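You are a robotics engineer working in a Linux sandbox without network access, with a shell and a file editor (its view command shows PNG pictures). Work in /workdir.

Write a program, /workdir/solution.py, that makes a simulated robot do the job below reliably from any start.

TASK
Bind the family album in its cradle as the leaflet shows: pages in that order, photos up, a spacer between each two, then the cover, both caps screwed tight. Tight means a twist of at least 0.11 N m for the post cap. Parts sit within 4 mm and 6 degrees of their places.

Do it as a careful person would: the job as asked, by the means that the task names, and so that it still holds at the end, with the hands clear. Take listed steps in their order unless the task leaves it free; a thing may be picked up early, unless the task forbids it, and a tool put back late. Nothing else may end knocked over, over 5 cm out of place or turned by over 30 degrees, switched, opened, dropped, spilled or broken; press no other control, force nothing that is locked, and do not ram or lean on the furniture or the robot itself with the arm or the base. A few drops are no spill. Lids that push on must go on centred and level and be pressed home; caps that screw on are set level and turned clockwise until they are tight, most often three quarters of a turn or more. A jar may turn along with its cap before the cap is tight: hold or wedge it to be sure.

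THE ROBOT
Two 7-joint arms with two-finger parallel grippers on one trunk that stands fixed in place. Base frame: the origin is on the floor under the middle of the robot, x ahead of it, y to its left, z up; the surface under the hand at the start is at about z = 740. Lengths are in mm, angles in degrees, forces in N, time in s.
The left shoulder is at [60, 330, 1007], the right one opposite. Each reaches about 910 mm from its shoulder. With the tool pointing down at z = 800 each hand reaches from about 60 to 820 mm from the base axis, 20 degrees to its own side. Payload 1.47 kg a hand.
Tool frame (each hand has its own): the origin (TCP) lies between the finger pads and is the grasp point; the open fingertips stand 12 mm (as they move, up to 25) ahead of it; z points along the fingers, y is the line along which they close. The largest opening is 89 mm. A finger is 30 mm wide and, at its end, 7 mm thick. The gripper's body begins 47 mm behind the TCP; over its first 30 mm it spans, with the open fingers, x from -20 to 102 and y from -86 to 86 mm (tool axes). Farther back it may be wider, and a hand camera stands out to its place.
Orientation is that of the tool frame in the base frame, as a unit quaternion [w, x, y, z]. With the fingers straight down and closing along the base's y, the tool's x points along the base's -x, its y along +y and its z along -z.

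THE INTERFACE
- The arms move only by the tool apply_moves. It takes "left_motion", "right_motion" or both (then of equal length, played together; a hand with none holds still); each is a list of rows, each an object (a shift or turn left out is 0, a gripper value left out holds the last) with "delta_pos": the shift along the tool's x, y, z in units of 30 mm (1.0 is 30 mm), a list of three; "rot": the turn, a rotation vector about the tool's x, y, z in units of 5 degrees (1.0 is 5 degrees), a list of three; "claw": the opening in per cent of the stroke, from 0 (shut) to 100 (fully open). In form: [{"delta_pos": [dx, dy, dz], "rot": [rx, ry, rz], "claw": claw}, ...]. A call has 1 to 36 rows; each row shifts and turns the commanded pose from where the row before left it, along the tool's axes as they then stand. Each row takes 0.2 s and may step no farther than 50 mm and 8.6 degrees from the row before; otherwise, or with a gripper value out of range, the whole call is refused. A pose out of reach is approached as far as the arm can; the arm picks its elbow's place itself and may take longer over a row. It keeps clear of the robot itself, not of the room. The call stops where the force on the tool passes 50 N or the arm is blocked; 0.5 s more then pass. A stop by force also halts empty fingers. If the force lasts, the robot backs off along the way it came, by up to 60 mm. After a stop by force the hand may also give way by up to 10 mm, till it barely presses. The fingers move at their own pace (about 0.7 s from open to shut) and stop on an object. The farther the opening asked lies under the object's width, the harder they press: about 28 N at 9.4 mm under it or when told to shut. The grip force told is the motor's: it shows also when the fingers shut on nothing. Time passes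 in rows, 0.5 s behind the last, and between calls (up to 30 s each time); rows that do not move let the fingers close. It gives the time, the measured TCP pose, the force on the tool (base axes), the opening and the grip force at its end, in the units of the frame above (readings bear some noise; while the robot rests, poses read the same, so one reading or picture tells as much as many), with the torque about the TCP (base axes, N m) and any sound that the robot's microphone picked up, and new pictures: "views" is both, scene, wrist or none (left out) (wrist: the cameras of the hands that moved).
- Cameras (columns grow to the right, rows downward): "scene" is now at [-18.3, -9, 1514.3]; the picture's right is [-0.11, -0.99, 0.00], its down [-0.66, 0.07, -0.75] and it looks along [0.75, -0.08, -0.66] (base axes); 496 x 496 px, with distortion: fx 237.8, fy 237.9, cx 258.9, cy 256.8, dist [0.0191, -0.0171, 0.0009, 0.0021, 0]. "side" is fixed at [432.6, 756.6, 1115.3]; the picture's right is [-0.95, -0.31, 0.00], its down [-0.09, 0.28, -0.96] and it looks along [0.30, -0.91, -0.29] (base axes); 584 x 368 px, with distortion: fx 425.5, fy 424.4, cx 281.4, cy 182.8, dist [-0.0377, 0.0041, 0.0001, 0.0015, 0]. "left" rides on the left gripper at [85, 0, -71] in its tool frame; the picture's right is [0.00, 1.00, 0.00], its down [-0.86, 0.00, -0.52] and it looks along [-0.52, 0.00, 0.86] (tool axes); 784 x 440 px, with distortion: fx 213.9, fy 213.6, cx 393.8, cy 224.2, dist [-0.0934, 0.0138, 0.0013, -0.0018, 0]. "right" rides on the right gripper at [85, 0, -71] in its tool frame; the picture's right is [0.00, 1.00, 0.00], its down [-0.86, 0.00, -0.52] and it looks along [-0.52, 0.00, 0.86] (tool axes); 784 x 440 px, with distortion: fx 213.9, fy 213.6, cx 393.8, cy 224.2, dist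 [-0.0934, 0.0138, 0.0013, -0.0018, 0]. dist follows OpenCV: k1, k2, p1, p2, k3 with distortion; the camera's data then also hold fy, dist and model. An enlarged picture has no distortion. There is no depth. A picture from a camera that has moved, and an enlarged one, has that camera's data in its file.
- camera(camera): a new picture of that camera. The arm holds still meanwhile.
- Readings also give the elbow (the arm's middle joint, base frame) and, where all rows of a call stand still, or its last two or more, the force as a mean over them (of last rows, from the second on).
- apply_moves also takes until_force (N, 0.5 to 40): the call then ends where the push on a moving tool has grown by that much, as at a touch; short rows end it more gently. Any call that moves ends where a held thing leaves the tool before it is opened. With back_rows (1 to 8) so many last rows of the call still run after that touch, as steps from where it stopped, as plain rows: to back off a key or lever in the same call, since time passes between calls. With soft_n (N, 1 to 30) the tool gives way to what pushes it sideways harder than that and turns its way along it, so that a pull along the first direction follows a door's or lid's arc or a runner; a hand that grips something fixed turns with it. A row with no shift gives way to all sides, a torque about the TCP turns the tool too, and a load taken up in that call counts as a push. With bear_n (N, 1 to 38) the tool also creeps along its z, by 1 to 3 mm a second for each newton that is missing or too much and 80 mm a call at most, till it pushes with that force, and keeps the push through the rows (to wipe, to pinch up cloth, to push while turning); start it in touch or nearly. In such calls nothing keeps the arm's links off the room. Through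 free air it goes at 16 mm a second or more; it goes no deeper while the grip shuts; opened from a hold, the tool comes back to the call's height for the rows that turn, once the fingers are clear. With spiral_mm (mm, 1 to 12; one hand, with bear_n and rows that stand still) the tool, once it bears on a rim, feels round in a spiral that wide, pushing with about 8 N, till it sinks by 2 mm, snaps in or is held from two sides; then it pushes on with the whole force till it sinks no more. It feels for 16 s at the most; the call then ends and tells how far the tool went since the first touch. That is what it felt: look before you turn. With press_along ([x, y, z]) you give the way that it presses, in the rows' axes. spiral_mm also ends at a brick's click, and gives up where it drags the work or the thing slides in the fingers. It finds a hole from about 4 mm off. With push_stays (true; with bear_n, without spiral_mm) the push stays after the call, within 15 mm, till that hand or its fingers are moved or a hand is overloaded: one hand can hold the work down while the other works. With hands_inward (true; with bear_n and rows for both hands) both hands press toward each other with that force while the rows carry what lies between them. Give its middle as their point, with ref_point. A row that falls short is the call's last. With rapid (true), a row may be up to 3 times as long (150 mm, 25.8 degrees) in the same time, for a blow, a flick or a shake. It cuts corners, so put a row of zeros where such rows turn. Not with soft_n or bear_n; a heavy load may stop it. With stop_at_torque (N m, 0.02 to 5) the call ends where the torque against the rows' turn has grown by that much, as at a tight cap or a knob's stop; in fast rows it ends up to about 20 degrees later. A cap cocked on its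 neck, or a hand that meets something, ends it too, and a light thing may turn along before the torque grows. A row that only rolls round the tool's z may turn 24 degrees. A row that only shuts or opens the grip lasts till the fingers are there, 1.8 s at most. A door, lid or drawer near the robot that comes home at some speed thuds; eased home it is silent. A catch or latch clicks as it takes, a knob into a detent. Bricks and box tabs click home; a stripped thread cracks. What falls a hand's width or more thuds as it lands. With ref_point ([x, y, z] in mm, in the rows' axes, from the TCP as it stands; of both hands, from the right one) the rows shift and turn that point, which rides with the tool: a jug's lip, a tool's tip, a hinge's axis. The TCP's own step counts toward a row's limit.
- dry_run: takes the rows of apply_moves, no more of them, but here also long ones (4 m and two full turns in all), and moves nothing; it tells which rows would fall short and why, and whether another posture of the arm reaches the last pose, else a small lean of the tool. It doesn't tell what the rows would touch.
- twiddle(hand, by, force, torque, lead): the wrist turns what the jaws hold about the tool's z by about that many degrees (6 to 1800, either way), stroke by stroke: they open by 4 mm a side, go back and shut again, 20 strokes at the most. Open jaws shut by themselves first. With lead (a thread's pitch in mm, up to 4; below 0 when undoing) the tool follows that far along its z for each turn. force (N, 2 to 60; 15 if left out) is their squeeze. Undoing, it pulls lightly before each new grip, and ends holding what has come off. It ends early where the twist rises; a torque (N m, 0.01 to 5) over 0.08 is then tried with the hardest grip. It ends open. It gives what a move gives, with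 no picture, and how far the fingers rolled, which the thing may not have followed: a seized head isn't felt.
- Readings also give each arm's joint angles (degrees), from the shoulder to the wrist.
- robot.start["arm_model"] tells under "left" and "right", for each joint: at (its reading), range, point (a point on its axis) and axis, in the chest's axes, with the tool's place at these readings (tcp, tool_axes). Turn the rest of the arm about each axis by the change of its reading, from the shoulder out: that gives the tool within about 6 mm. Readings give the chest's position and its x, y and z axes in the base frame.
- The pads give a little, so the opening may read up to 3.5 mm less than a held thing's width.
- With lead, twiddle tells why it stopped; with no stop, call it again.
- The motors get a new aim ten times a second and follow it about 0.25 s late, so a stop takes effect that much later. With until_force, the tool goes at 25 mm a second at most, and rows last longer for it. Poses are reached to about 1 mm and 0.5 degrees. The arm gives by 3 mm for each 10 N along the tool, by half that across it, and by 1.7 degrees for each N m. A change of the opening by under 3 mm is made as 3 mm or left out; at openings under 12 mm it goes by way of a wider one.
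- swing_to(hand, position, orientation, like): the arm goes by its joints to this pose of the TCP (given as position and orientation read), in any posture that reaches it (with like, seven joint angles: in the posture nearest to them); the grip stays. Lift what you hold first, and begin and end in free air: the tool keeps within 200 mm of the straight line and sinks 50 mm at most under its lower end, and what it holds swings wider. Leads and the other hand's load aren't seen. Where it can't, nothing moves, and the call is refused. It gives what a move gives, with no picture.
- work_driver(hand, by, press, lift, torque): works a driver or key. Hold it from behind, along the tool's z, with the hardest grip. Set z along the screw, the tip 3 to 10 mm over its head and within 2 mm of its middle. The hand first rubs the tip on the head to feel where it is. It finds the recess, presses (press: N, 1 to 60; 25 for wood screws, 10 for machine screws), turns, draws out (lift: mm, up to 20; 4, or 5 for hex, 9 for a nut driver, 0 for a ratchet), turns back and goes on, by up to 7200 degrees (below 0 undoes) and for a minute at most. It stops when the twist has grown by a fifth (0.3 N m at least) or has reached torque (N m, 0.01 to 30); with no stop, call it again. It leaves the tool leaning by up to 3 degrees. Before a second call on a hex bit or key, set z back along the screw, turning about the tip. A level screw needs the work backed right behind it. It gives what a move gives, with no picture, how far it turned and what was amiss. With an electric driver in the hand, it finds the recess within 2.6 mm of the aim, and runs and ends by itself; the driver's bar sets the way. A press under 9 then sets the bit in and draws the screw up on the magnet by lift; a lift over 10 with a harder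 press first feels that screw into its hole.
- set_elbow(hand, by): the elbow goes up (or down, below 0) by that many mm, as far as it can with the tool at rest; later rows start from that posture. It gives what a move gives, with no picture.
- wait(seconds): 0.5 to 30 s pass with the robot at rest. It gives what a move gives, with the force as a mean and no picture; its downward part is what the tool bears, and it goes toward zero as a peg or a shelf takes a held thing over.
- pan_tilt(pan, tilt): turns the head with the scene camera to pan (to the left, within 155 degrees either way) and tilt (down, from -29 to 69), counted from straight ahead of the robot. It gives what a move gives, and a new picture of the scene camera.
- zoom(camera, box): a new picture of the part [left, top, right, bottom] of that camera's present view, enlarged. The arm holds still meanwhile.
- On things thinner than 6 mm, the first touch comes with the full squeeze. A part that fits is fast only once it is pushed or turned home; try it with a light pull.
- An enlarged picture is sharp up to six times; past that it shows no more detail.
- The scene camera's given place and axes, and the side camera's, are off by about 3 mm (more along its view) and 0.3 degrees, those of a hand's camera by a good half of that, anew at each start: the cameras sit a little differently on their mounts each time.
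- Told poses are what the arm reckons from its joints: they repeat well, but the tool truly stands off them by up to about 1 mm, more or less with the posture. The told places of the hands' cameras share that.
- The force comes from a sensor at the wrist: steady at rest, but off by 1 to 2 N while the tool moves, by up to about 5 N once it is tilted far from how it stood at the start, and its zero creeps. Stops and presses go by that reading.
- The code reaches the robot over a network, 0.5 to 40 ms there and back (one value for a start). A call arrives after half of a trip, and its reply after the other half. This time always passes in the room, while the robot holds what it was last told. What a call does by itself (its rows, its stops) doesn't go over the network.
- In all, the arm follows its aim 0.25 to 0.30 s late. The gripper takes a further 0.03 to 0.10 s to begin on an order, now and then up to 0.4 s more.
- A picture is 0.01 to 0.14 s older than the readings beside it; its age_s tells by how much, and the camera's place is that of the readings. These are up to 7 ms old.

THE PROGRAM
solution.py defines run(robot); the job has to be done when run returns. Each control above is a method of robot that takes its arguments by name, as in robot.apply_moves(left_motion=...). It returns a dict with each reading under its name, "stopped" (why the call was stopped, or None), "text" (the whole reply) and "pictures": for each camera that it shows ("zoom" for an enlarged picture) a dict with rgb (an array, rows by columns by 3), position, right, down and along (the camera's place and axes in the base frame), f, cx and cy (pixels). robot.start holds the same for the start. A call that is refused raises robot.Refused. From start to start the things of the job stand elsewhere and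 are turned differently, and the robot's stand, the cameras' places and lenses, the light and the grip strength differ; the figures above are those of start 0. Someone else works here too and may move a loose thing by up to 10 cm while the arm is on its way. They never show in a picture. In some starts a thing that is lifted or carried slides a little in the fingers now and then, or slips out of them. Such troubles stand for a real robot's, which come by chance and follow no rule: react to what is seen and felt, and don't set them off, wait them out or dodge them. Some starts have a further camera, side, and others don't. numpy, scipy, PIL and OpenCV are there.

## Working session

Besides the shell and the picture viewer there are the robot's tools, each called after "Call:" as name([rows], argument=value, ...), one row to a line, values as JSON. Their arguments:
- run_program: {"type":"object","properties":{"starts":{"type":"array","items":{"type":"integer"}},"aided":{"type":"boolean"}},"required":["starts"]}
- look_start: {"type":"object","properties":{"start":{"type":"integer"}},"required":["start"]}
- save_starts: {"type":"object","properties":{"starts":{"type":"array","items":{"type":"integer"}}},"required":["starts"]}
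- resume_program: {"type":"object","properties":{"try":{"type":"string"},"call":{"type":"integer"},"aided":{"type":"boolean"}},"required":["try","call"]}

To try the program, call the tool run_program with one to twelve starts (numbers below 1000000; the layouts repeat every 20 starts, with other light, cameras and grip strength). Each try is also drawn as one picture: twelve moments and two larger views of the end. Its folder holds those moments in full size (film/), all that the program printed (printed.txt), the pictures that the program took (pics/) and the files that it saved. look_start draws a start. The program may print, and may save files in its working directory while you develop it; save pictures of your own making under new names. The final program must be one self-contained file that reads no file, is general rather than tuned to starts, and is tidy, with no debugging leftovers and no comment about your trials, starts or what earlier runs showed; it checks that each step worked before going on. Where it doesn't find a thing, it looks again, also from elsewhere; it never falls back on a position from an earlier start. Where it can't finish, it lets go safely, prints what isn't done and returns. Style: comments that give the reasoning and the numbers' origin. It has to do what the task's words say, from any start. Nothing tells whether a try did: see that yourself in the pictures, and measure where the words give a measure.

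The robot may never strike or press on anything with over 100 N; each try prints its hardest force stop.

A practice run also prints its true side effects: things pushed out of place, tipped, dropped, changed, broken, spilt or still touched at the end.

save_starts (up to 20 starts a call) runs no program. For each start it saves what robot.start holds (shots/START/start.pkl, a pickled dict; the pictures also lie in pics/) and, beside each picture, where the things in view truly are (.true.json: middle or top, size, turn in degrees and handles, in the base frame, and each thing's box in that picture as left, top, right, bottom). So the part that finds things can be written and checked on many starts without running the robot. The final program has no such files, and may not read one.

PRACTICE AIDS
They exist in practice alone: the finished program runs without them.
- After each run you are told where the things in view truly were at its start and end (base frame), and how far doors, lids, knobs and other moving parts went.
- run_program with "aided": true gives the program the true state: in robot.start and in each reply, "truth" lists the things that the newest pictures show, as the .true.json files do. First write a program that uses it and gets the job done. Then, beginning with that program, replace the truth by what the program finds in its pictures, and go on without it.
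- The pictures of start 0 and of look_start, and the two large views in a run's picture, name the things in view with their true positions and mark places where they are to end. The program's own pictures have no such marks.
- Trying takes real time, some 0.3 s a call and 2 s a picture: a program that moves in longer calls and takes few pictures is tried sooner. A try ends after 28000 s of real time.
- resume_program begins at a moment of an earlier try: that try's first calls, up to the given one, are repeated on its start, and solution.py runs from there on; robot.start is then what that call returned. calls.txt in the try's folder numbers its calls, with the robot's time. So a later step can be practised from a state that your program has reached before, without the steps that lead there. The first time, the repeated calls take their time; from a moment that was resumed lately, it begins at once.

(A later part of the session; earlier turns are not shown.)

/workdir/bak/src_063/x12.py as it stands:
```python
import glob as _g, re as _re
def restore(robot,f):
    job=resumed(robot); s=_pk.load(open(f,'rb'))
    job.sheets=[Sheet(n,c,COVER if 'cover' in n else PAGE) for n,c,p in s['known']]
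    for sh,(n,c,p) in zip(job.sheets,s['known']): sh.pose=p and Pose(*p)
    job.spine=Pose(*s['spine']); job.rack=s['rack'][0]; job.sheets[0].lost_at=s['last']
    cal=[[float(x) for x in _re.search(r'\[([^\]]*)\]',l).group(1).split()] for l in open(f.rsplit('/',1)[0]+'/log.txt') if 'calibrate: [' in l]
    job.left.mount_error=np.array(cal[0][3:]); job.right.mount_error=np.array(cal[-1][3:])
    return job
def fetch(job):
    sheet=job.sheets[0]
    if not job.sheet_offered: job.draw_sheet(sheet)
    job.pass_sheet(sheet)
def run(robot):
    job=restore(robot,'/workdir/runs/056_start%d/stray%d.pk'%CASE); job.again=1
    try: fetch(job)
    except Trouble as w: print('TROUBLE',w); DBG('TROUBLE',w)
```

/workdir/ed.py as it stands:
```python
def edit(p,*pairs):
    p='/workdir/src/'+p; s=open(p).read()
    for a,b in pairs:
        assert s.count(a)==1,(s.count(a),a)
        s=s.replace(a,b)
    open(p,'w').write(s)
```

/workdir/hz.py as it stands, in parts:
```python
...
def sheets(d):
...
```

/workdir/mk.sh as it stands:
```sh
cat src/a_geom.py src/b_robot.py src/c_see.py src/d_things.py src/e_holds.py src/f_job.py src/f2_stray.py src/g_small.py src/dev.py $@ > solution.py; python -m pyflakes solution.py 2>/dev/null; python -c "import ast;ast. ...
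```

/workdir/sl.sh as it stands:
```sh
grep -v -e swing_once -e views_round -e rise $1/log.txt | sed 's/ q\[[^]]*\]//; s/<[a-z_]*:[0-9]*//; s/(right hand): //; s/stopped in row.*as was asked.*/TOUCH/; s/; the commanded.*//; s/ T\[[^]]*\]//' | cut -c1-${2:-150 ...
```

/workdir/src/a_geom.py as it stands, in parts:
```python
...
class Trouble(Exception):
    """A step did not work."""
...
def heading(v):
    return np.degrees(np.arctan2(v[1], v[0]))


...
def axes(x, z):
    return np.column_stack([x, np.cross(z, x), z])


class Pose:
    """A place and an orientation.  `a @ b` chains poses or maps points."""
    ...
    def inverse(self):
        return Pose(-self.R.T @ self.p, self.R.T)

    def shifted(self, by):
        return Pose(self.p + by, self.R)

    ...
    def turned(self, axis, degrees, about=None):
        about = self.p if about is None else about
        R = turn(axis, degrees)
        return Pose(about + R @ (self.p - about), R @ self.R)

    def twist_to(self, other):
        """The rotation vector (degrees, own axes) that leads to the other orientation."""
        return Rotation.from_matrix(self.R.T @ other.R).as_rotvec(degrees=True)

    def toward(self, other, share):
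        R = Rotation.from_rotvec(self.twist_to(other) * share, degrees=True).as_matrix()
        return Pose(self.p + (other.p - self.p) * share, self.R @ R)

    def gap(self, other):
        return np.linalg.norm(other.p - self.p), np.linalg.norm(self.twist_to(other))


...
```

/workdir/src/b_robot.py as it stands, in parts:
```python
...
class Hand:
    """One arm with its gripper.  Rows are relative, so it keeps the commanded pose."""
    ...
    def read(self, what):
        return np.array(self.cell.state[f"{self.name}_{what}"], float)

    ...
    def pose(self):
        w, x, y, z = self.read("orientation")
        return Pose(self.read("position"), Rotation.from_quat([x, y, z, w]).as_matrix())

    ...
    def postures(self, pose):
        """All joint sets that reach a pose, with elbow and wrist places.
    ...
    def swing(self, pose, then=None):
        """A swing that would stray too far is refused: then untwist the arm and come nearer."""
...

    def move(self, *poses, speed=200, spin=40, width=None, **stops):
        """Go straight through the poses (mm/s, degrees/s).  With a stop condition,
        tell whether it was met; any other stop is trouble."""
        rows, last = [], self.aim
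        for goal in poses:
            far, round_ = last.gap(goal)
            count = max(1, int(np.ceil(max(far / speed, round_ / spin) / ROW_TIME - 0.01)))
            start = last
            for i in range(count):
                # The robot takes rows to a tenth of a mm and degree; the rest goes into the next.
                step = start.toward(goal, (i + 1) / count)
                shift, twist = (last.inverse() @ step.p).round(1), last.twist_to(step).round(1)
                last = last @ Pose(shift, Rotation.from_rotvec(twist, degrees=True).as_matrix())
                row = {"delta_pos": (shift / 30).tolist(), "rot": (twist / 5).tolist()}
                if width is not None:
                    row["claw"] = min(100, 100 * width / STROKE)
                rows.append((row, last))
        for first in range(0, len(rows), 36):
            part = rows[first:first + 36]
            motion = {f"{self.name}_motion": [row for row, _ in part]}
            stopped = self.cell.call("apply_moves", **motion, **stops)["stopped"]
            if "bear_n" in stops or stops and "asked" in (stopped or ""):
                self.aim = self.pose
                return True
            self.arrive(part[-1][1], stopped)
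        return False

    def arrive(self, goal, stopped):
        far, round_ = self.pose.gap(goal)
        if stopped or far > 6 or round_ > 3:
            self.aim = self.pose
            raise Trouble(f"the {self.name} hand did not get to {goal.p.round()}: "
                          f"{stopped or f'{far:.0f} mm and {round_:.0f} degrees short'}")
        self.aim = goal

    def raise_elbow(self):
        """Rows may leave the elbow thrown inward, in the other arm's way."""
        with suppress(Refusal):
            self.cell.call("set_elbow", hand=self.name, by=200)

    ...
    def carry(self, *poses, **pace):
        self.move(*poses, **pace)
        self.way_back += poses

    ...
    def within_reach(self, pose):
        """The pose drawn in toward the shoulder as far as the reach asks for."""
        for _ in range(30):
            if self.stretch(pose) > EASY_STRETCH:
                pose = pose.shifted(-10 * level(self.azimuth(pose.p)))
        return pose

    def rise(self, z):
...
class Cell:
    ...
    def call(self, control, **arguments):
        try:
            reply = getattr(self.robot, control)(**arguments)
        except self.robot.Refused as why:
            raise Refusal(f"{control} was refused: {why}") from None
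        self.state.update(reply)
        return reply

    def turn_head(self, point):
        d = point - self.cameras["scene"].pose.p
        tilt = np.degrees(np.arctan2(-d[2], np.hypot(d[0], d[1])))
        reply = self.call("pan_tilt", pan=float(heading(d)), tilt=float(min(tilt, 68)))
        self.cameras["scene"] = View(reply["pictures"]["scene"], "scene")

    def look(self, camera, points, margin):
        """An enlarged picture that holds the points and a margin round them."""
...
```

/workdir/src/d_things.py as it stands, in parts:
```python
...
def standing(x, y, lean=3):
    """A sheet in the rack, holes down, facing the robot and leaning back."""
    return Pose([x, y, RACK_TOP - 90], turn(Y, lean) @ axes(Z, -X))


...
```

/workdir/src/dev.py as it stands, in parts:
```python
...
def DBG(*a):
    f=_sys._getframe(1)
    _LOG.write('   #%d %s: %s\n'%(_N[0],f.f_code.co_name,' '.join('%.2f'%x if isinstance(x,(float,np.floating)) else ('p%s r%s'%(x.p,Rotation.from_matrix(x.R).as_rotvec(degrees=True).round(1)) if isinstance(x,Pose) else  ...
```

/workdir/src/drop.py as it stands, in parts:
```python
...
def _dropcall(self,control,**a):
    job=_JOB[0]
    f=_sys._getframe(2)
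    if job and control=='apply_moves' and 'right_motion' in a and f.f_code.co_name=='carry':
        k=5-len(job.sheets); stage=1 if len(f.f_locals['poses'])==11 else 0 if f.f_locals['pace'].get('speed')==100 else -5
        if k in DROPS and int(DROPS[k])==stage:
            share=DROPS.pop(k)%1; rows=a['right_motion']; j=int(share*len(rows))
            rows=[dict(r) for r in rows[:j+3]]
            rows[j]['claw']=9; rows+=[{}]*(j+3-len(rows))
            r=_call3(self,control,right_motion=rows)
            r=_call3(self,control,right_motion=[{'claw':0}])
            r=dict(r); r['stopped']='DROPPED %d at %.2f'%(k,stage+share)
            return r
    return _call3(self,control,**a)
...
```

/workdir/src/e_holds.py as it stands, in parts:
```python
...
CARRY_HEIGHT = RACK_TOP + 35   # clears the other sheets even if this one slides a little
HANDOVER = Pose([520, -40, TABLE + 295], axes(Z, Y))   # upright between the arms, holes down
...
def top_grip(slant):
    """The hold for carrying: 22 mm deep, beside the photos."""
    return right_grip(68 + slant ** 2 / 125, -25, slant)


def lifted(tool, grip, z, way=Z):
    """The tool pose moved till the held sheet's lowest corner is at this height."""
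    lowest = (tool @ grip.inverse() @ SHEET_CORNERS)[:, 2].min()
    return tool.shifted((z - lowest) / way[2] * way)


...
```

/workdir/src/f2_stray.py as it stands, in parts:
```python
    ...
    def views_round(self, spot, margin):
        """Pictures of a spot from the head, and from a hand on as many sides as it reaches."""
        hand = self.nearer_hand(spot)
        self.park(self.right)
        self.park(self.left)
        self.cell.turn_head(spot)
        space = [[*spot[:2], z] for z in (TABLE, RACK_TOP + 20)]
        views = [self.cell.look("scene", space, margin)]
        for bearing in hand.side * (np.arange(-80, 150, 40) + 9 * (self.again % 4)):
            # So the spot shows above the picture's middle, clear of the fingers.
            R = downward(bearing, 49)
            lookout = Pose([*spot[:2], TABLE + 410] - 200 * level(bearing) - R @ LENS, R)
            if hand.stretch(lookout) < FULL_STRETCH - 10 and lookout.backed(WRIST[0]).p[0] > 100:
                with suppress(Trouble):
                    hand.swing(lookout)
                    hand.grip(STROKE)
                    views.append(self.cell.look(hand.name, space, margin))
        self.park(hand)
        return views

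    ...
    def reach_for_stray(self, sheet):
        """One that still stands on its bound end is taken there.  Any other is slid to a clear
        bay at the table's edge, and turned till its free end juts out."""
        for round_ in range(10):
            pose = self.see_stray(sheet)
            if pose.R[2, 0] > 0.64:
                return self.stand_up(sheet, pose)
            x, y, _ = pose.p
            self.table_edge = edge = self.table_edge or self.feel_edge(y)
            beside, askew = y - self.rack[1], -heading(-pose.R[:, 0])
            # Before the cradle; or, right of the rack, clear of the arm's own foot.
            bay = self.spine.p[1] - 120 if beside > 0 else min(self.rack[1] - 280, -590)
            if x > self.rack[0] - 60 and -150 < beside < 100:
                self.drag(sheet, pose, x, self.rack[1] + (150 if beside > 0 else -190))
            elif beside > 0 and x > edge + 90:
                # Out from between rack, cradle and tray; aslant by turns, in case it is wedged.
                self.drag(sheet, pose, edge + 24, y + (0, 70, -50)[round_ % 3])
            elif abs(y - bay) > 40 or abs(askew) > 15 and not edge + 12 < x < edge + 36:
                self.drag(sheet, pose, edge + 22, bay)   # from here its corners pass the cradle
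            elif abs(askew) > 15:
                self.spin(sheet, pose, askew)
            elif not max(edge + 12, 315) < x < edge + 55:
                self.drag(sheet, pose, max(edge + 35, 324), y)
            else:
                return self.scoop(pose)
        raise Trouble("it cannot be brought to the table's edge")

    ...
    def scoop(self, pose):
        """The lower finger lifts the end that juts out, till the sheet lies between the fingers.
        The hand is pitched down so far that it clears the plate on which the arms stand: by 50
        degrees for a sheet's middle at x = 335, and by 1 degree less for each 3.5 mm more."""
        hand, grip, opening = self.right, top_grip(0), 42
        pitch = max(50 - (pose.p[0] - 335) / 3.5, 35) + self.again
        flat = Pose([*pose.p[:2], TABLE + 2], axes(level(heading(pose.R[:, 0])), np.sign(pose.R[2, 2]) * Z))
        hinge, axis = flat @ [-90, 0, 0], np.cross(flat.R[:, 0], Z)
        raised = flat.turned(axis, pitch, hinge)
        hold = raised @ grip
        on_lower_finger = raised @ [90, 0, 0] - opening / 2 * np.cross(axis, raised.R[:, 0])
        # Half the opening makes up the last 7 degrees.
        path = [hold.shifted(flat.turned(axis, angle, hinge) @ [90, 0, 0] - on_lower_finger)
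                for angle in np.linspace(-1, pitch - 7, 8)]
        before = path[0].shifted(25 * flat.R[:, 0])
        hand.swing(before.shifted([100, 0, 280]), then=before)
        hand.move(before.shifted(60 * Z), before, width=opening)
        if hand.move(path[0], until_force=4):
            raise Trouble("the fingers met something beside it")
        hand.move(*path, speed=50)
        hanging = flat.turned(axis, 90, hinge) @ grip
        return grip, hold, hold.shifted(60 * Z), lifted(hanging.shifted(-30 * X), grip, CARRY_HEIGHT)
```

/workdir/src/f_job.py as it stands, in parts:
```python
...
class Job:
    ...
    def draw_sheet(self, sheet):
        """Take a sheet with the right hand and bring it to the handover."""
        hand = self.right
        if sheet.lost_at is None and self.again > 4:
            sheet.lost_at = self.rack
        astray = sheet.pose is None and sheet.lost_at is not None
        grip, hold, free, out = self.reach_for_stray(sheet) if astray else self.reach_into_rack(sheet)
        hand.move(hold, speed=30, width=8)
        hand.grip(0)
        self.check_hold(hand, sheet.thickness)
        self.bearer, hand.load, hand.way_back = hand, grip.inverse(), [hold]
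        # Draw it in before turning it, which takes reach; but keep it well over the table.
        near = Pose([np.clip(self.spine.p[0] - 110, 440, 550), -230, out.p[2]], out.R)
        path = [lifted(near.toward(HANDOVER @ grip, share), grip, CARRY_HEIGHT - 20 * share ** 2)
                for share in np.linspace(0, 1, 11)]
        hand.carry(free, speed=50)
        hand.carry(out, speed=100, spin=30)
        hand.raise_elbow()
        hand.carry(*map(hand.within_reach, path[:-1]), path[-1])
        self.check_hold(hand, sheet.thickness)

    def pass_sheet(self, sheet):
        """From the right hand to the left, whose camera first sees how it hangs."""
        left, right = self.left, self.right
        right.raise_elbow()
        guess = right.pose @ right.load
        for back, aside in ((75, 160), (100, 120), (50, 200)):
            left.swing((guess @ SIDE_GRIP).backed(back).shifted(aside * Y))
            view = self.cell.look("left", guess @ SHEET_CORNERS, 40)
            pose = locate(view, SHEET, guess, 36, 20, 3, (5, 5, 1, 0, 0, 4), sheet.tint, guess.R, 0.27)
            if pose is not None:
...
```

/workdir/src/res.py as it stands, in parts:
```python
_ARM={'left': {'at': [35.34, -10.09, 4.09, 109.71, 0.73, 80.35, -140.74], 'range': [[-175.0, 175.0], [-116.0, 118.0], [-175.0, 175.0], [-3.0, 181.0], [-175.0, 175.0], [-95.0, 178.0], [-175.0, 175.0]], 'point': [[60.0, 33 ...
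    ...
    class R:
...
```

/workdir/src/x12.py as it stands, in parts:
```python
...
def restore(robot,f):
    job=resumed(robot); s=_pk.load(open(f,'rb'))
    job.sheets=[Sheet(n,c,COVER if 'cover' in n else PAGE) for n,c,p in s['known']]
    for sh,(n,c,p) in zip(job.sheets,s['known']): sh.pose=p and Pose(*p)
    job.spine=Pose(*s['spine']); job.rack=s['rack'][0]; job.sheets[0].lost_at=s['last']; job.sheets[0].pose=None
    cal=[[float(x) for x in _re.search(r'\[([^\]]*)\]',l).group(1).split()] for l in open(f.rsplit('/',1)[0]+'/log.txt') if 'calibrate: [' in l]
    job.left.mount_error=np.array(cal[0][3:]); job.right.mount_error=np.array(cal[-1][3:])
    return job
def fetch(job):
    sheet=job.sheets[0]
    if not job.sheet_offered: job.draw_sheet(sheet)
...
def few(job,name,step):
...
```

Call:
resume_program(try="056_start322", call=58)

```text
start 322: the program ran to its end; ended at 586 s after 272 calls; force stops 0; side effects: none; picture: runs/081_start322/film.png
truly, at the start (base frame, mm): album page middle [430.0, -271.0, 840.0], turned -9.0 degrees; spacer strip middle [522.0, 335.0, 756.0], turned -90.0 degrees; album page middle [513.0, -285.0, 840.0], turned -9.0 degrees; spacer strip middle [522.0, 280.0, 756.0], turned -90.0 degrees; album page middle [389.0, -264.0, 840.0], turned -9.0 degrees; spacer strip middle [522.0, 225.0, 756.0], turned -90.0 degrees; album page middle [473.0, -279.0, 840.0], turned -9.0 degrees; album cover middle [548.0, -291.0, 840.0], turned 170.0 degrees; post cap middle [432.0, 315.0, 750.0], turned 90.0 degrees; post cap middle [432.0, 245.0, 750.0], turned 90.0 degrees; album back middle [510.0, 20.0, 800.0], turned -90.0 degrees; binding cradle middle [510.0, 20.0, 765.0], turned -90.0 degrees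; page rack middle [466.0, -277.0, 758.0], turned -99.0 degrees; album leaflet middle [790.0, 53.0, 873.0], turned -106.0 degrees; binding tray middle [500.0, 280.0, 747.0], turned -90.0 degrees
truly, at the end (base frame, mm): album page middle [323.0, -12.0, 742.0], turned 180.0 degrees; spacer strip middle [522.0, 335.0, 756.0], turned -90.0 degrees; album page middle [513.0, -286.0, 840.0], turned -9.0 degrees; spacer strip middle [522.0, 280.0, 756.0], turned -90.0 degrees; album page middle [387.0, -276.0, 840.0], turned -9.0 degrees; spacer strip middle [522.0, 225.0, 756.0], turned -90.0 degrees; album page middle [473.0, -279.0, 840.0], turned -9.0 degrees; album cover middle [548.0, -291.0, 840.0], turned 178.0 degrees; post cap middle [432.0, 315.0, 750.0], turned 90.0 degrees; post cap middle [432.0, 245.0, 750.0], turned 90.0 degrees; page rack middle [466.0, -278.0, 758.0], turned -99.0 degrees; binding tray middle [500.0, 280.0, 747.0], turned -90.0 degrees
(322, 0)
the right hand did not get to [222.  13. 753.]: 8 mm and 0 degrees short
the right hand did not get to [223.  14. 752.]: 7 mm and 0 degrees short
done False
```

```bash
cd /workdir && grep -B2 'scoop:14' runs/081_start322/log.txt | sed 's/ T\[[^]]*\]//' | cut -c1-200| head -8; T=$(grep -m1 'scoop:14' runs/081_start322/log.txt | cut -d' ' -f2 | tr -d t); grep " $T\.\| $((T-1))\." runs/081_start322/calls.txt; cat > src/x14.py <<'E'
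def run(robot):
    job=restore(robot,'/workdir/runs/056_start322/stray0.pk'); hand=job.right
    def ok(goal,show=False):
        rel=hand.aim.inverse()@goal
        t=job.cell.robot.dry_run(right_motion=[{'delta_pos':(rel.p/30).tolist(),'rot':(hand.aim.twist_to(goal)/5).tolist()}])['text']
        print(hand.pose.p,hand.read('joint angles'),hand.read('elbow'),t[:230])
    for d in ([0,0,-10],[10,0,-10],[20,0,-10],[0,-40,-10],[0,40,-10]): ok(hand.aim.shifted(np.array(d)))
    for a in (4,8): ok(hand.aim.turned(Y,a).shifted(-10*Z))
    job.cell.turn_head(hand.aim.p); job.cell.look('scene',hand.aim.p,200); job.cell.call('camera',camera='right')
E
sh mk.sh src/res.py src/case.py src/x12.py src/x14.py
```

```text
   #47 see_stray: p[320.8  -12.38 739.97] r[ -0.1  -1.  179.6] [-1.    0.01 -0.  ] [-0.   -0.01  1.  ]
245 t537 r swing_once:210<swing:218 p[322.2, 14.0, 1031.5] q[123, -30, -46, 132, -59, 75, -170] F[0.4, 0.0, 0.8] w88.8 g0 like[71, 12, 6, 147, -74, 37, -126]  
246 t540 r scoop:1451<reach_for_stray:1348 p[221.9, 13.4, 760.7] q[129, 16, -52, 149, -59, 25, -136] F[0.3, -0.2, 0.7] w42.5 g0   
--
   #51 see_stray: p[321.11 -12.67 740.12] r[ -0.2  -1.1 179.3] [-1.    0.01 -0.  ] [-0.   -0.01  1.  ]
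264 t575 r swing_once:210<swing:218 p[323.1, 13.4, 1031.1] q[123, -30, -46, 131, -58, 75, -171] F[0.7, -0.3, 0.3] w88.3 g0 like[82, 12, -6, 147, -71, 34, -128]  
265 t577 r scoop:1451<reach_for_stray:1348 p[222.8, 13.7, 759.1] q[129, 17, -53, 149, -57, 24, -137] F[0.4, -0.1, 1.0] w41.5 g0   
299 539.6 s apply_moves
300 540.6 s apply_moves
```

Call:
resume_program(try="081_start322", call=299)

```text
start 322: the program ran to its end; ended at 538 s after 13 calls; force stops 0; side effects: none; picture: runs/082_start322/film.png
truly, at the start (base frame, mm): album page middle [430.0, -271.0, 840.0], turned -9.0 degrees; spacer strip middle [522.0, 335.0, 756.0], turned -90.0 degrees; album page middle [513.0, -285.0, 840.0], turned -9.0 degrees; spacer strip middle [522.0, 280.0, 756.0], turned -90.0 degrees; album page middle [389.0, -264.0, 840.0], turned -9.0 degrees; spacer strip middle [522.0, 225.0, 756.0], turned -90.0 degrees; album page middle [473.0, -279.0, 840.0], turned -9.0 degrees; album cover middle [548.0, -291.0, 840.0], turned 170.0 degrees; post cap middle [432.0, 315.0, 750.0], turned 90.0 degrees; post cap middle [432.0, 245.0, 750.0], turned 90.0 degrees; album back middle [510.0, 20.0, 800.0], turned -90.0 degrees; binding cradle middle [510.0, 20.0, 765.0], turned -90.0 degrees; page rack middle [466.0, -277.0, 758.0], turned -99.0 degrees; album leaflet middle [790.0, 53.0, 873.0], turned -106.0 degrees; binding tray middle [500.0, 280.0, 747.0], turned -90.0 degrees
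truly, at the end (base frame, mm): album page middle [328.0, -16.0, 742.0], turned -176.0 degrees; spacer strip middle [522.0, 335.0, 756.0], turned -90.0 degrees; album page middle [513.0, -285.0, 840.0], turned -9.0 degrees; spacer strip middle [522.0, 280.0, 756.0], turned -90.0 degrees; album page middle [387.0, -275.0, 840.0], turned -9.0 degrees; spacer strip middle [522.0, 225.0, 756.0], turned -90.0 degrees; album page middle [473.0, -279.0, 840.0], turned -9.0 degrees; album cover middle [548.0, -291.0, 840.0], turned -14.0 degrees; post cap middle [432.0, 315.0, 750.0], turned 90.0 degrees; post cap middle [432.0, 245.0, 750.0], turned 90.0 degrees; binding cradle middle [510.0, 20.0, 765.0], turned -90.0 degrees; album back middle [510.0, 20.0, 800.0], turned -90.0 degrees; page rack middle [466.0, -278.0, 758.0], turned -99.0 degrees; binding tray middle [500.0, 280.0, 747.0], turned -90.0 degrees
[222.2  12.9 761. ] [ 129.3   16.2  -52.3  149.2  -59.3   25.3 -135.4] [  21.1 -215.9 1279.1] every row is in reach
[222.2  12.9 761. ] [ 129.3   16.2  -52.3  149.2  -59.3   25.3 -135.4] [  21.1 -215.9 1279.1] every row is in reach
[222.2  12.9 761. ] [ 129.3   16.2  -52.3  149.2  -59.3   25.3 -135.4] [  21.1 -215.9 1279.1] every row is in reach
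[222.2  12.9 761. ] [ 129.3   16.2  -52.3  149.2  -59.3   25.3 -135.4] [  21.1 -215.9 1279.1] every row is in reach
[222.2  12.9 761. ] [ 129.3   16.2  -52.3  149.2  -59.3   25.3 -135.4] [  21.1 -215.9 1279.1] every row is in reach
[222.2  12.9 761. ] [ 129.3   16.2  -52.3  149.2  -59.3   25.3 -135.4] [  21.1 -215.9 1279.1] every row is in reach
[222.2  12.9 761. ] [ 129.3   16.2  -52.3  149.2  -59.3   25.3 -135.4] [  21.1 -215.9 1279.1] every row is in reach
```

```bash
cd /workdir && python - <<'E'
from ed import edit
edit('f2_stray.py',
('''        hand.move(before.shifted(60 * Z), before, width=opening)
''','''        with suppress(Trouble):   # close to the trunk the arm may need two goes
            hand.move(before.shifted(60 * Z), before, width=opening)
        hand.move(before)
'''))
E
cat > src/x14.py <<'E'
def run(robot):
    job=restore(robot,'/workdir/runs/056_start322/stray0.pk'); hand=job.right
    job.sheets[0].lost_at=np.array([323,-12,742.]); job.table_edge=273.8; job.again=1
    hand.rise(900); print(few(job,'s',lambda: fetch(job)))
E
sh mk.sh src/res.py src/case.py src/x12.py src/x14.py
```

```text
(no output)
```

Call:
resume_program(try="081_start322", call=299)

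```text
start 322: the program ran to its end; ended at 678 s after 74 calls; force stops 0; side effects: none; picture: runs/083_start322/film.png
truly, at the start (base frame, mm): album page middle [430.0, -271.0, 840.0], turned -9.0 degrees; spacer strip middle [522.0, 335.0, 756.0], turned -90.0 degrees; album page middle [513.0, -285.0, 840.0], turned -9.0 degrees; spacer strip middle [522.0, 280.0, 756.0], turned -90.0 degrees; album page middle [389.0, -264.0, 840.0], turned -9.0 degrees; spacer strip middle [522.0, 225.0, 756.0], turned -90.0 degrees; album page middle [473.0, -279.0, 840.0], turned -9.0 degrees; album cover middle [548.0, -291.0, 840.0], turned 170.0 degrees; post cap middle [432.0, 315.0, 750.0], turned 90.0 degrees; post cap middle [432.0, 245.0, 750.0], turned 90.0 degrees; album back middle [510.0, 20.0, 800.0], turned -90.0 degrees; binding cradle middle [510.0, 20.0, 765.0], turned -90.0 degrees; page rack middle [466.0, -277.0, 758.0], turned -99.0 degrees; album leaflet middle [790.0, 53.0, 873.0], turned -106.0 degrees; binding tray middle [500.0, 280.0, 747.0], turned -90.0 degrees
truly, at the end (base frame, mm): album page middle [334.0, -4.0, 742.0], turned 180.0 degrees; spacer strip middle [522.0, 335.0, 756.0], turned -90.0 degrees; album page middle [513.0, -285.0, 840.0], turned -9.0 degrees; spacer strip middle [522.0, 280.0, 756.0], turned -90.0 degrees; album page middle [387.0, -275.0, 840.0], turned -9.0 degrees; spacer strip middle [522.0, 225.0, 756.0], turned -90.0 degrees; album page middle [473.0, -279.0, 840.0], turned -9.0 degrees; album cover middle [548.0, -291.0, 840.0], turned -14.0 degrees; post cap middle [432.0, 315.0, 750.0], turned 90.0 degrees; post cap middle [432.0, 245.0, 750.0], turned 90.0 degrees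; page rack middle [466.0, -278.0, 758.0], turned -99.0 degrees; binding tray middle [500.0, 280.0, 747.0], turned -90.0 degrees
the right hand did not get to [306.   8. 887.]: 6 mm and 0 degrees short
the right hand did not get to [ 389.   16. 1147.]: 22 mm and 4 degrees short
False
```

```bash
cd /workdir && sh sl.sh runs/083_start322 150 | tail -22
```

```text
   #7 right_way_round: 0.65 0.29 0.93 0.46
   #7 see_stray: p[333.89 -10.9  740.46] r[ -0.5  -0.7 179.8] [-1.    0.   -0.01] [-0.01 -0.01  1.  ]
37 t608 r slide:1404 p[333.1, -10.8, 794.3] F[0.4, -0.7, 0.7] w0.0 g23   
38 t610 r slide:1405 p[333.8, -11.2, 768.7] F[0.3, -0.6, 1.6] w0.0 g22  TOUCH
39 t613 r slide:1410 p[323.8, -10.5, 768.9] F[1.1, -0.5, 3.5] w0.0 g22   
   #7 slide: p[323.8 -10.5 768.9] r[127.  127.4  -0.2] [ 1.1 -0.5  3.5]
   #11 see_stray: 4 0.70 p[328.76  -9.41 740.3 ] r[-179.3    0.1   -0.3] tilt 0.74
   #11 right_way_round: 0.65 0.29 0.47 0.92
   #11 see_stray: p[328.76  -9.41 740.3 ] r[ -0.3  -1.1 179.9] [-1.  0. -0.] [-0.   -0.01  1.  ]
57 t648 r scoop:1452 p[229.9, 14.8, 755.3] F[0.6, -0.6, 1.1] w42.0 g0   
58 t649 r scoop:1453 p[229.8, 14.7, 755.2] F[0.5, -0.5, 1.2] w42.0 g0   
59 t651 r scoop:1454 p[254.3, 15.5, 755.4] F[0.5, -0.4, 1.1] w42.0 g0   
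60 t656 r scoop:1456 p[311.5, 15.6, 889.7] F[0.4, -0.3, 1.3] w42.5 g0   
61 t658 r draw_sheet:1138 p[311.8, 15.3, 890.4] F[0.2, -0.2, 1.4] w8.4 g0   
62 t659 r draw_sheet:1139 p[311.8, 15.4, 891.5] F[0.6, -0.4, 1.8] w1.9 g24   
63 t660 r carry:269 p[311.5, 15.0, 951.2] F[0.6, -0.2, 0.5] w1.9 g24   
64 t663 r carry:269 p[379.6, 15.2, 1127.0] F[0.6, -0.5, 1.0] w1.9 g24   
   #11 few: TROUBLE the right hand did not get to [ 389.   16. 1147.]: 22 mm and 4 degrees short
66 t666 r put_back:276 p[311.4, 15.8, 949.2] F[0.8, -0.4, 0.5] w1.9 g24   
67 t669 r put_back:277 p[311.2, 15.9, 897.8] F[0.5, -0.7, 1.8] w1.9 g24  TOUCH
68 t670 r unload:884 p[311.4, 15.7, 898.0] F[0.4, -0.7, 1.1] w10.1 g0   
69 t672 r unload:885 p[269.6, 15.8, 954.6] F[0.2, -0.4, 1.2] w10.1 g0   
```

```bash
cd /workdir && python - <<'E'
from ed import edit
edit('f2_stray.py',
('''        with suppress(Trouble):   # close to the trunk the arm may need two goes
            hand.move(before.shifted(60 * Z), before, width=opening)
        hand.move(before)
''','''        hand.move(before.shifted(60 * Z), before, width=opening)
'''),
('''self.again
        flat''','''self.again
        flat'''))
edit('b_robot.py',
('''    def move(self, *poses, speed=200, spin=40, width=None, **stops):
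        """Go straight through the poses (mm/s, degrees/s).  With a stop condition,
        tell whether it was met; any other stop is trouble."""
''','''    def move(self, *poses, speed=200, spin=40, width=None, goes=2, **stops):
        """Go straight through the poses (mm/s, degrees/s).  With a stop condition,
        tell whether it was met; any other stop is trouble.  Close to the trunk the
        arm may end a little short while its elbow comes round, and gets a second go."""
'''),
('''            self.arrive(part[-1][1], stopped)
        return False

    def arrive(self, goal, stopped):
        far, round_ = self.pose.gap(goal)
        if stopped or far > 6 or round_ > 3:
            self.aim = self.pose
            raise Trouble(f"the {self.name} hand did not get to {goal.p.round()}: "
                          f"{stopped or f'{far:.0f} mm and {round_:.0f} degrees short'}")
        self.aim = goal
''','''            self.arrive(part[-1][1], stopped, 1 if stops else goes)
        return False

    def arrive(self, goal, stopped, goes=1):
        far, round_ = self.pose.gap(goal)
        if stopped or far > 6 or round_ > 3:
            self.aim = self.pose
            if stopped or far > 40 or goes == 1:
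                raise Trouble(f"the {self.name} hand did not get to {goal.p.round()}: "
                              f"{stopped or f'{far:.0f} mm and {round_:.0f} degrees short'}")
            self.move(goal, speed=50, spin=20, goes=goes - 1)
        else:
            self.aim = goal
'''))
E
sh mk.sh src/res.py src/case.py src/x12.py src/x14.py
```

```text
(no output)
```

Call:
resume_program(try="081_start322", call=299)

```text
start 322: the program ran to its end; ended at 691 s after 81 calls; force stops 0; side effects: none; picture: runs/084_start322/film.png
truly, at the start (base frame, mm): album page middle [430.0, -271.0, 840.0], turned -9.0 degrees; spacer strip middle [522.0, 335.0, 756.0], turned -90.0 degrees; album page middle [513.0, -285.0, 840.0], turned -9.0 degrees; spacer strip middle [522.0, 280.0, 756.0], turned -90.0 degrees; album page middle [389.0, -264.0, 840.0], turned -9.0 degrees; spacer strip middle [522.0, 225.0, 756.0], turned -90.0 degrees; album page middle [473.0, -279.0, 840.0], turned -9.0 degrees; album cover middle [548.0, -291.0, 840.0], turned 170.0 degrees; post cap middle [432.0, 315.0, 750.0], turned 90.0 degrees; post cap middle [432.0, 245.0, 750.0], turned 90.0 degrees; album back middle [510.0, 20.0, 800.0], turned -90.0 degrees; binding cradle middle [510.0, 20.0, 765.0], turned -90.0 degrees; page rack middle [466.0, -277.0, 758.0], turned -99.0 degrees; album leaflet middle [790.0, 53.0, 873.0], turned -106.0 degrees; binding tray middle [500.0, 280.0, 747.0], turned -90.0 degrees
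truly, at the end (base frame, mm): album page middle [337.0, -10.0, 742.0], turned -179.0 degrees; spacer strip middle [522.0, 335.0, 756.0], turned -90.0 degrees; album page middle [513.0, -285.0, 840.0], turned -9.0 degrees; spacer strip middle [522.0, 280.0, 756.0], turned -90.0 degrees; album page middle [387.0, -275.0, 840.0], turned -9.0 degrees; spacer strip middle [522.0, 225.0, 756.0], turned -90.0 degrees; album page middle [473.0, -279.0, 840.0], turned -9.0 degrees; album cover middle [548.0, -291.0, 840.0], turned -14.0 degrees; post cap middle [432.0, 315.0, 750.0], turned 90.0 degrees; post cap middle [432.0, 245.0, 750.0], turned 90.0 degrees; page rack middle [466.0, -278.0, 758.0], turned -99.0 degrees; binding tray middle [500.0, 280.0, 747.0], turned -90.0 degrees
the right hand did not get to [ 384.   15. 1147.]: 36 mm and 7 degrees short
the right hand did not get to [ 385.   18. 1147.]: 23 mm and 4 degrees short
False
```

```bash
cd /workdir && sh sl.sh runs/084_start322 150 | tail -22
```

```text
   #7 right_way_round: 0.65 0.37 0.63 0.86
   #7 see_stray: p[339.47  -7.84 746.4 ] r[   0.4   -0.7 -179.4] [-1.   -0.01 -0.  ] [-0.    0.01  1.  ]
44 t622 r slide:1408 p[339.1, -8.4, 800.7] F[0.8, -0.3, 1.3] w0.0 g23   
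45 t624 r slide:1409 p[339.4, -8.3, 768.9] F[0.3, -0.7, 1.8] w0.0 g22  TOUCH
46 t627 r slide:1414 p[324.0, -8.6, 768.7] F[1.1, -0.8, 4.3] w0.0 g22   
   #7 slide: p[324.   -8.6 768.7] r[127.4 127.    0. ] [ 1.1 -0.8  4.3]
   #11 see_stray: 4 0.70 p[325.61  -8.17 740.2 ] r[-179.2   -1.3   -0. ] tilt 0.81
   #11 right_way_round: 0.65 0.26 0.48 0.93
   #11 see_stray: p[325.61  -8.17 740.2 ] r[   0.     1.3 -179.2] [-1.   -0.01 -0.  ] [ 0.   -0.01  1.  ]
64 t662 r scoop:1455 p[226.0, 15.9, 754.7] F[0.4, -0.5, 1.1] w41.5 g0   
65 t664 r scoop:1456 p[251.4, 15.4, 754.6] F[0.4, -0.3, 0.9] w41.5 g0   
66 t669 r scoop:1458 p[310.3, 16.6, 891.5] F[0.4, -0.8, 1.2] w41.5 g1   
67 t670 r draw_sheet:1142 p[310.2, 16.9, 892.9] F[0.8, -0.6, 1.2] w7.2 g0   
68 t671 r draw_sheet:1143 p[310.2, 17.0, 893.1] F[1.2, -0.7, 1.8] w2.4 g24   
69 t673 r carry:273 p[310.1, 16.2, 952.8] F[0.6, -0.7, 1.0] w1.9 g24   
70 t675 r carry:273 p[375.0, 18.2, 1123.6] F[0.5, -0.6, 1.0] w1.9 g24   
71 t676 r arrive:260 p[374.9, 17.0, 1126.8] F[0.3, -0.3, 1.0] w1.9 g24   
   #11 few: TROUBLE the right hand did not get to [ 385.   18. 1147.]: 23 mm and 4 degrees short
73 t680 r put_back:280 p[310.4, 16.8, 950.1] F[0.7, -0.5, 0.8] w1.9 g25   
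74 t683 r put_back:281 p[310.3, 17.1, 893.8] F[0.9, -0.3, 2.0] w1.9 g25  TOUCH
75 t684 r unload:888 p[311.1, 17.2, 893.8] F[0.3, -0.2, 1.0] w10.1 g0   
76 t686 r unload:889 p[270.0, 16.8, 951.4] F[0.5, -0.4, 1.1] w10.1 g0   
```

```bash
cd /workdir && python - <<'E'
from ed import edit
edit('f2_stray.py',
('''        hanging = flat.turned(axis, 90, hinge) @ grip
''','''        # As it comes upright, the last joint would run to its end unless the hand turned.
        hanging = flat.turned(axis, 90, hinge) @ grip
        hanging = hanging.turned(Z, -heading(hanging.R[:, 0]) / 2)
'''),
('''            elif not max(edge + 12, 315) < x < edge + 55:''','''            elif not max(edge + 12, 315) < x < edge + 60:'''))
E
sh mk.sh src/res.py src/case.py src/x12.py src/x14.py
```

```text
(no output)
```

Call:
resume_program(try="081_start322", call=299)

```text
start 322: the program ran to its end; ended at 644 s after 59 calls; force stops 0; side effects: none; picture: runs/085_start322/film.png
truly, at the start (base frame, mm): album page middle [430.0, -271.0, 840.0], turned -9.0 degrees; spacer strip middle [522.0, 335.0, 756.0], turned -90.0 degrees; album page middle [513.0, -285.0, 840.0], turned -9.0 degrees; spacer strip middle [522.0, 280.0, 756.0], turned -90.0 degrees; album page middle [389.0, -264.0, 840.0], turned -9.0 degrees; spacer strip middle [522.0, 225.0, 756.0], turned -90.0 degrees; album page middle [473.0, -279.0, 840.0], turned -9.0 degrees; album cover middle [548.0, -291.0, 840.0], turned 170.0 degrees; post cap middle [432.0, 315.0, 750.0], turned 90.0 degrees; post cap middle [432.0, 245.0, 750.0], turned 90.0 degrees; album back middle [510.0, 20.0, 800.0], turned -90.0 degrees; binding cradle middle [510.0, 20.0, 765.0], turned -90.0 degrees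; page rack middle [466.0, -277.0, 758.0], turned -99.0 degrees; album leaflet middle [790.0, 53.0, 873.0], turned -106.0 degrees; binding tray middle [500.0, 280.0, 747.0], turned -90.0 degrees
truly, at the end (base frame, mm): album page middle [336.0, 3.0, 742.0], turned -179.0 degrees; spacer strip middle [522.0, 335.0, 756.0], turned -90.0 degrees; album page middle [513.0, -285.0, 840.0], turned -9.0 degrees; spacer strip middle [522.0, 280.0, 756.0], turned -90.0 degrees; album page middle [387.0, -275.0, 840.0], turned -9.0 degrees; spacer strip middle [522.0, 225.0, 756.0], turned -90.0 degrees; album page middle [473.0, -279.0, 840.0], turned -9.0 degrees; album cover middle [548.0, -291.0, 840.0], turned -14.0 degrees; post cap middle [432.0, 315.0, 750.0], turned 90.0 degrees; post cap middle [432.0, 245.0, 750.0], turned 90.0 degrees; page rack middle [466.0, -278.0, 758.0], turned -99.0 degrees; binding tray middle [500.0, 280.0, 747.0], turned -90.0 degrees
the right hand did not get to [ 384.   16. 1147.]: 157 mm and 42 degrees short
the right hand did not get to [ 392.   25. 1147.]: 151 mm and 41 degrees short
False
```

```bash
cd /workdir && grep 'scoop:\|carry\|swing_once.*then\|like.*\[7\|like.*\[8' runs/085_start322/log.txt runs/084_start322/log.txt -h | sed 's/ F\[.*g[0-9]* / /' | cut -c1-170 | tail -22
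```

```text
20 t575 r carry:273<draw_sheet:1150 p[306.1, 7.7, 953.1] q[118, -27, -46, 144, -65, 62, -164]   
21 t576 r carry:273<draw_sheet:1151 p[325.9, 10.0, 1001.8] q[158, -77, -56, 132, -85, 111, -175]   
42 t615 r swing_once:210<swing:218 p[332.4, 25.2, 1033.0] q[113, -24, -40, 131, -56, 68, -172] like[82, 14, -6, 145, -74, 36, -126]  
43 t618 r scoop:1455<reach_for_stray:1352 p[231.8, 24.2, 752.5] q[117, 18, -40, 146, -65, 27, -131]   
44 t619 r scoop:1456<reach_for_stray:1352 p[257.5, 25.0, 752.7] q[113, 19, -41, 145, -68, 25, -132]   
45 t624 r scoop:1458<reach_for_stray:1352 p[312.4, 24.9, 885.2] q[109, -7, -42, 143, -62, 44, -156]   
48 t628 r carry:273<draw_sheet:1150 p[311.6, 24.4, 947.3] q[112, -17, -41, 140, -59, 56, -163]   
49 t630 r carry:273<draw_sheet:1151 p[335.6, 24.1, 1006.6] q[162, -78, -57, 128, -86, 114, -175]   
14 t562 r swing_once:210<swing:218 p[324.8, 2.7, 1032.9] q[118, -34, -42, 136, -61, 73, -174] like[76, 10, 0, 150, -80, 35, -124]  
15 t564 r scoop:1455<reach_for_stray:1352 p[225.2, 2.4, 757.8] q[125, 14, -50, 151, -72, 26, -129]   
16 t566 r scoop:1456<reach_for_stray:1352 p[250.6, 4.0, 757.0] q[122, 16, -51, 150, -74, 22, -130]   
17 t571 r scoop:1458<reach_for_stray:1352 p[306.3, 8.0, 891.1] q[119, -17, -52, 147, -69, 49, -156]   
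20 t575 r carry:273<draw_sheet:1150 p[306.3, 7.8, 953.1] q[118, -27, -46, 144, -65, 62, -164]   
21 t578 r carry:273<draw_sheet:1151 p[367.3, 13.5, 1112.4] q[175, -76, -46, 95, -77, 132, -176]   
22 t579 r arrive:260<carry:273 p[367.9, 12.3, 1115.3] q[176, -76, -46, 94, -76, 132, -175]   
63 t660 r swing_once:210<swing:218 p[325.9, 15.5, 1032.0] q[110, -25, -37, 132, -54, 68, -175] like[70, 12, 6, 147, -76, 37, -126]  
64 t662 r scoop:1455<reach_for_stray:1352 p[226.0, 15.9, 754.7] q[113, 15, -37, 148, -67, 28, -130]   
65 t664 r scoop:1456<reach_for_stray:1352 p[251.4, 15.4, 754.6] q[110, 16, -39, 147, -70, 25, -132]   
66 t669 r scoop:1458<reach_for_stray:1352 p[310.3, 16.6, 891.5] q[109, -11, -42, 144, -61, 46, -159]   
69 t673 r carry:273<draw_sheet:1150 p[310.1, 16.2, 952.8] q[108, -19, -38, 141, -57, 57, -166]   
70 t675 r carry:273<draw_sheet:1151 p[375.0, 18.2, 1123.6] q[175, -72, -49, 89, -73, 130, -175]   
71 t676 r arrive:260<carry:273 p[374.9, 17.0, 1126.8] q[176, -72, -49, 88, -73, 130, -176]   
```

```bash
cd /workdir && cat > t27.py <<'E'
import numpy as np
src=''.join(open('src/'+f).read() for f in ('a_geom.py','b_robot.py','c_see.py','d_things.py','e_holds.py'))
exec(src); DBG=lambda *a:None
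exec(open('src/res.py').read().split('def resumed')[0])
h=Hand.__new__(Hand); h.shoulder=np.array([60,-330,1006.8]); h.side=1; h.low,h.high=np.array(_ARM['right']['range']).T
def best(pose):
    q,e=h.postures(pose)
    if not len(q): return None
    room=np.minimum(q-h.low,h.high-q).min(1)
    m=np.minimum(room,45)+e[:,2]/5-np.abs(q[:,2])/4-200*(q[:,5]<10)
    return q[np.argmax(m)].round().astype(int)
if __name__=='__main__':
  for x,y in ((330,0),(450,0),(450,-590)):
   for up in (1,-1):
    flat=Pose([x,y,742],axes(-X,up*Z)); hinge=flat@[-90,0,0]; ax=np.cross(-X,Z)
    print(x,y,up)
    for pitch in (50,70,90): print('  ',pitch,best(flat.turned(ax,pitch,hinge)@top_grip(0)))
    hang=lifted(flat.turned(ax,90,hinge)@top_grip(0),top_grip(0),CARRY_HEIGHT); print('   hang',heading(hang.R[:,0]),best(hang),best(hang.turned(Z,-heading(hang.R[:,0])/2)))
  H=HANDOVER@top_grip(0); print(heading(H.R[:,0]),best(H)); s=standing(500,-280)@top_grip(0); print(heading(s.R[:,0]),best(s))
E
python t27.py
```

```text
330 0 1
   50 [  66   -5    3  145  -62   43 -153]
   70 [-28 -29  81 135  21  39 130]
   90 [ 49   9  -4 113   1  58 134]
   hang -90.0 [ 50   8  -6  77   1  95 134] [41  8  4 77 -1 95 90]
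330 0 -1
   50 [ 66 -14  -1 154 -64  41  26]
   70 [ 53 -12  -2 143 -26  39 -20]
   90 [ 46   3  -6 121   0  56 -50]
   hang 90.0 [ 59   1 -19  86   0  93 -50] [ 59   1 -19  86   0  93  -5]
450 0 1
   50 [  46    5    6  134  -69   33 -161]
   70 [105  20 -64 120   6  36 130]
   90 [ 38  27  -2  88   1  65 126]
   hang -90.0 None None
450 0 -1
   50 [ 52  -2  -6 142 -73  29  19]
   70 [ 40   4   0 127 -22  35 -34]
   90 [ 34  21  -2  97   1  62 -58]
   hang 90.0 [ 34  25  -2  53   1 102 -58] [ 34  25  -2  53   1 102 -13]
450 -590 1
   50 [-28 -10  -8 152  78  21 -17]
   70 [-34  -4   2 137  20  32  42]
   90 [-26  14   0 106   0  60  64]
   hang -90.0 [-26  15   1  68   0  97  64] [-26  15   1  68   0  97  19]
450 -590 -1
   50 [-54  -4  10 145  75  28 161]
   70 [ -36    1   -2  130   22   34 -144]
   90 [ -30   19   -1  100    0   61 -121]
   hang 90.0 [ -30   22   -1   58    1  100 -121] [-30  22  -1  58   1 100 -76]
0.0 [32 11  2 77  0 92 34]
90.0 [-13   0  16 122   0  61 -87]
```

```bash
cd /workdir && python - <<'E'
from ed import edit
edit('f2_stray.py',
('''        # As it comes upright, the last joint would run to its end unless the hand turned.
        hanging = flat.turned(axis, 90, hinge) @ grip
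        hanging = hanging.turned(Z, -heading(hanging.R[:, 0]) / 2)
        return grip, hold, hold.shifted(60 * Z), lifted(hanging.shifted(-30 * X), grip, CARRY_HEIGHT)
''','''        return grip, hold, hold.shifted(60 * Z), lifted(hold.shifted(60 * X), grip, CARRY_HEIGHT)
'''))
edit('f_job.py',
('''        # Draw it in before turning it, which takes reach; but keep it well over the table.
        near = Pose([np.clip(self.spine.p[0] - 110, 440, 550), -230, out.p[2]], out.R)
        path = [lifted(near.toward(HANDOVER @ grip, share), grip, CARRY_HEIGHT - 20 * share ** 2)
                for share in np.linspace(0, 1, 11)]
        hand.carry(free, speed=50)
        hand.carry(out, speed=100, spin=30)
        hand.raise_elbow()
        hand.carry(*map(hand.within_reach, path[:-1]), path[-1])
''','''        hand.carry(free, speed=50)
        hand.carry(out, speed=100, spin=30)
        offer = HANDOVER @ grip
        if astray:
            # The last joint may have to go right round, which takes a swing, and room below.
            hand.rise(offer.p[2] + 60)
            hand.swing(hand.within_reach(offer.shifted(60 * Z)))
        else:
            # Draw it in before turning it, which takes reach; but keep it well over the table.
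            near = Pose([np.clip(self.spine.p[0] - 110, 440, 550), -230, out.p[2]], out.R)
            hand.raise_elbow()
            hand.carry(*[hand.within_reach(lifted(near.toward(offer, share), grip, CARRY_HEIGHT - 20 * share ** 2))
                         for share in np.linspace(0, 0.9, 10)])
        hand.carry(offer)
'''))
edit('drop.py',("len(f.f_locals['poses'])==11","len(f.f_locals['poses'])==10"))
E
sh mk.sh src/res.py src/case.py src/x12.py src/x14.py
```

```text
(no output)
```

Call:
resume_program(try="081_start322", call=299)

```text
start 322: the program ran to its end; ended at 643 s after 60 calls; force stops 0; side effects: none; picture: runs/086_start322/film.png
truly, at the start (base frame, mm): album page middle [430.0, -271.0, 840.0], turned -9.0 degrees; spacer strip middle [522.0, 335.0, 756.0], turned -90.0 degrees; album page middle [513.0, -285.0, 840.0], turned -9.0 degrees; spacer strip middle [522.0, 280.0, 756.0], turned -90.0 degrees; album page middle [389.0, -264.0, 840.0], turned -9.0 degrees; spacer strip middle [522.0, 225.0, 756.0], turned -90.0 degrees; album page middle [473.0, -279.0, 840.0], turned -9.0 degrees; album cover middle [548.0, -291.0, 840.0], turned 170.0 degrees; post cap middle [432.0, 315.0, 750.0], turned 90.0 degrees; post cap middle [432.0, 245.0, 750.0], turned 90.0 degrees; album back middle [510.0, 20.0, 800.0], turned -90.0 degrees; binding cradle middle [510.0, 20.0, 765.0], turned -90.0 degrees; page rack middle [466.0, -277.0, 758.0], turned -99.0 degrees; album leaflet middle [790.0, 53.0, 873.0], turned -106.0 degrees; binding tray middle [500.0, 280.0, 747.0], turned -90.0 degrees
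truly, at the end (base frame, mm): album page middle [335.0, -12.0, 742.0], turned 180.0 degrees; spacer strip middle [522.0, 335.0, 756.0], turned -90.0 degrees; album page middle [513.0, -285.0, 840.0], turned -9.0 degrees; spacer strip middle [522.0, 280.0, 756.0], turned -90.0 degrees; album page middle [387.0, -275.0, 840.0], turned -9.0 degrees; spacer strip middle [522.0, 225.0, 756.0], turned -90.0 degrees; album page middle [473.0, -279.0, 840.0], turned -9.0 degrees; album cover middle [548.0, -291.0, 840.0], turned -14.0 degrees; post cap middle [432.0, 315.0, 750.0], turned 90.0 degrees; post cap middle [432.0, 245.0, 750.0], turned 90.0 degrees; page rack middle [466.0, -278.0, 758.0], turned -99.0 degrees; binding tray middle [500.0, 280.0, 747.0], turned -90.0 degrees
it is not in the right hand
the right hand did not get to [ 455.  -22. 1172.]: 89 mm and 0 degrees short
False
```

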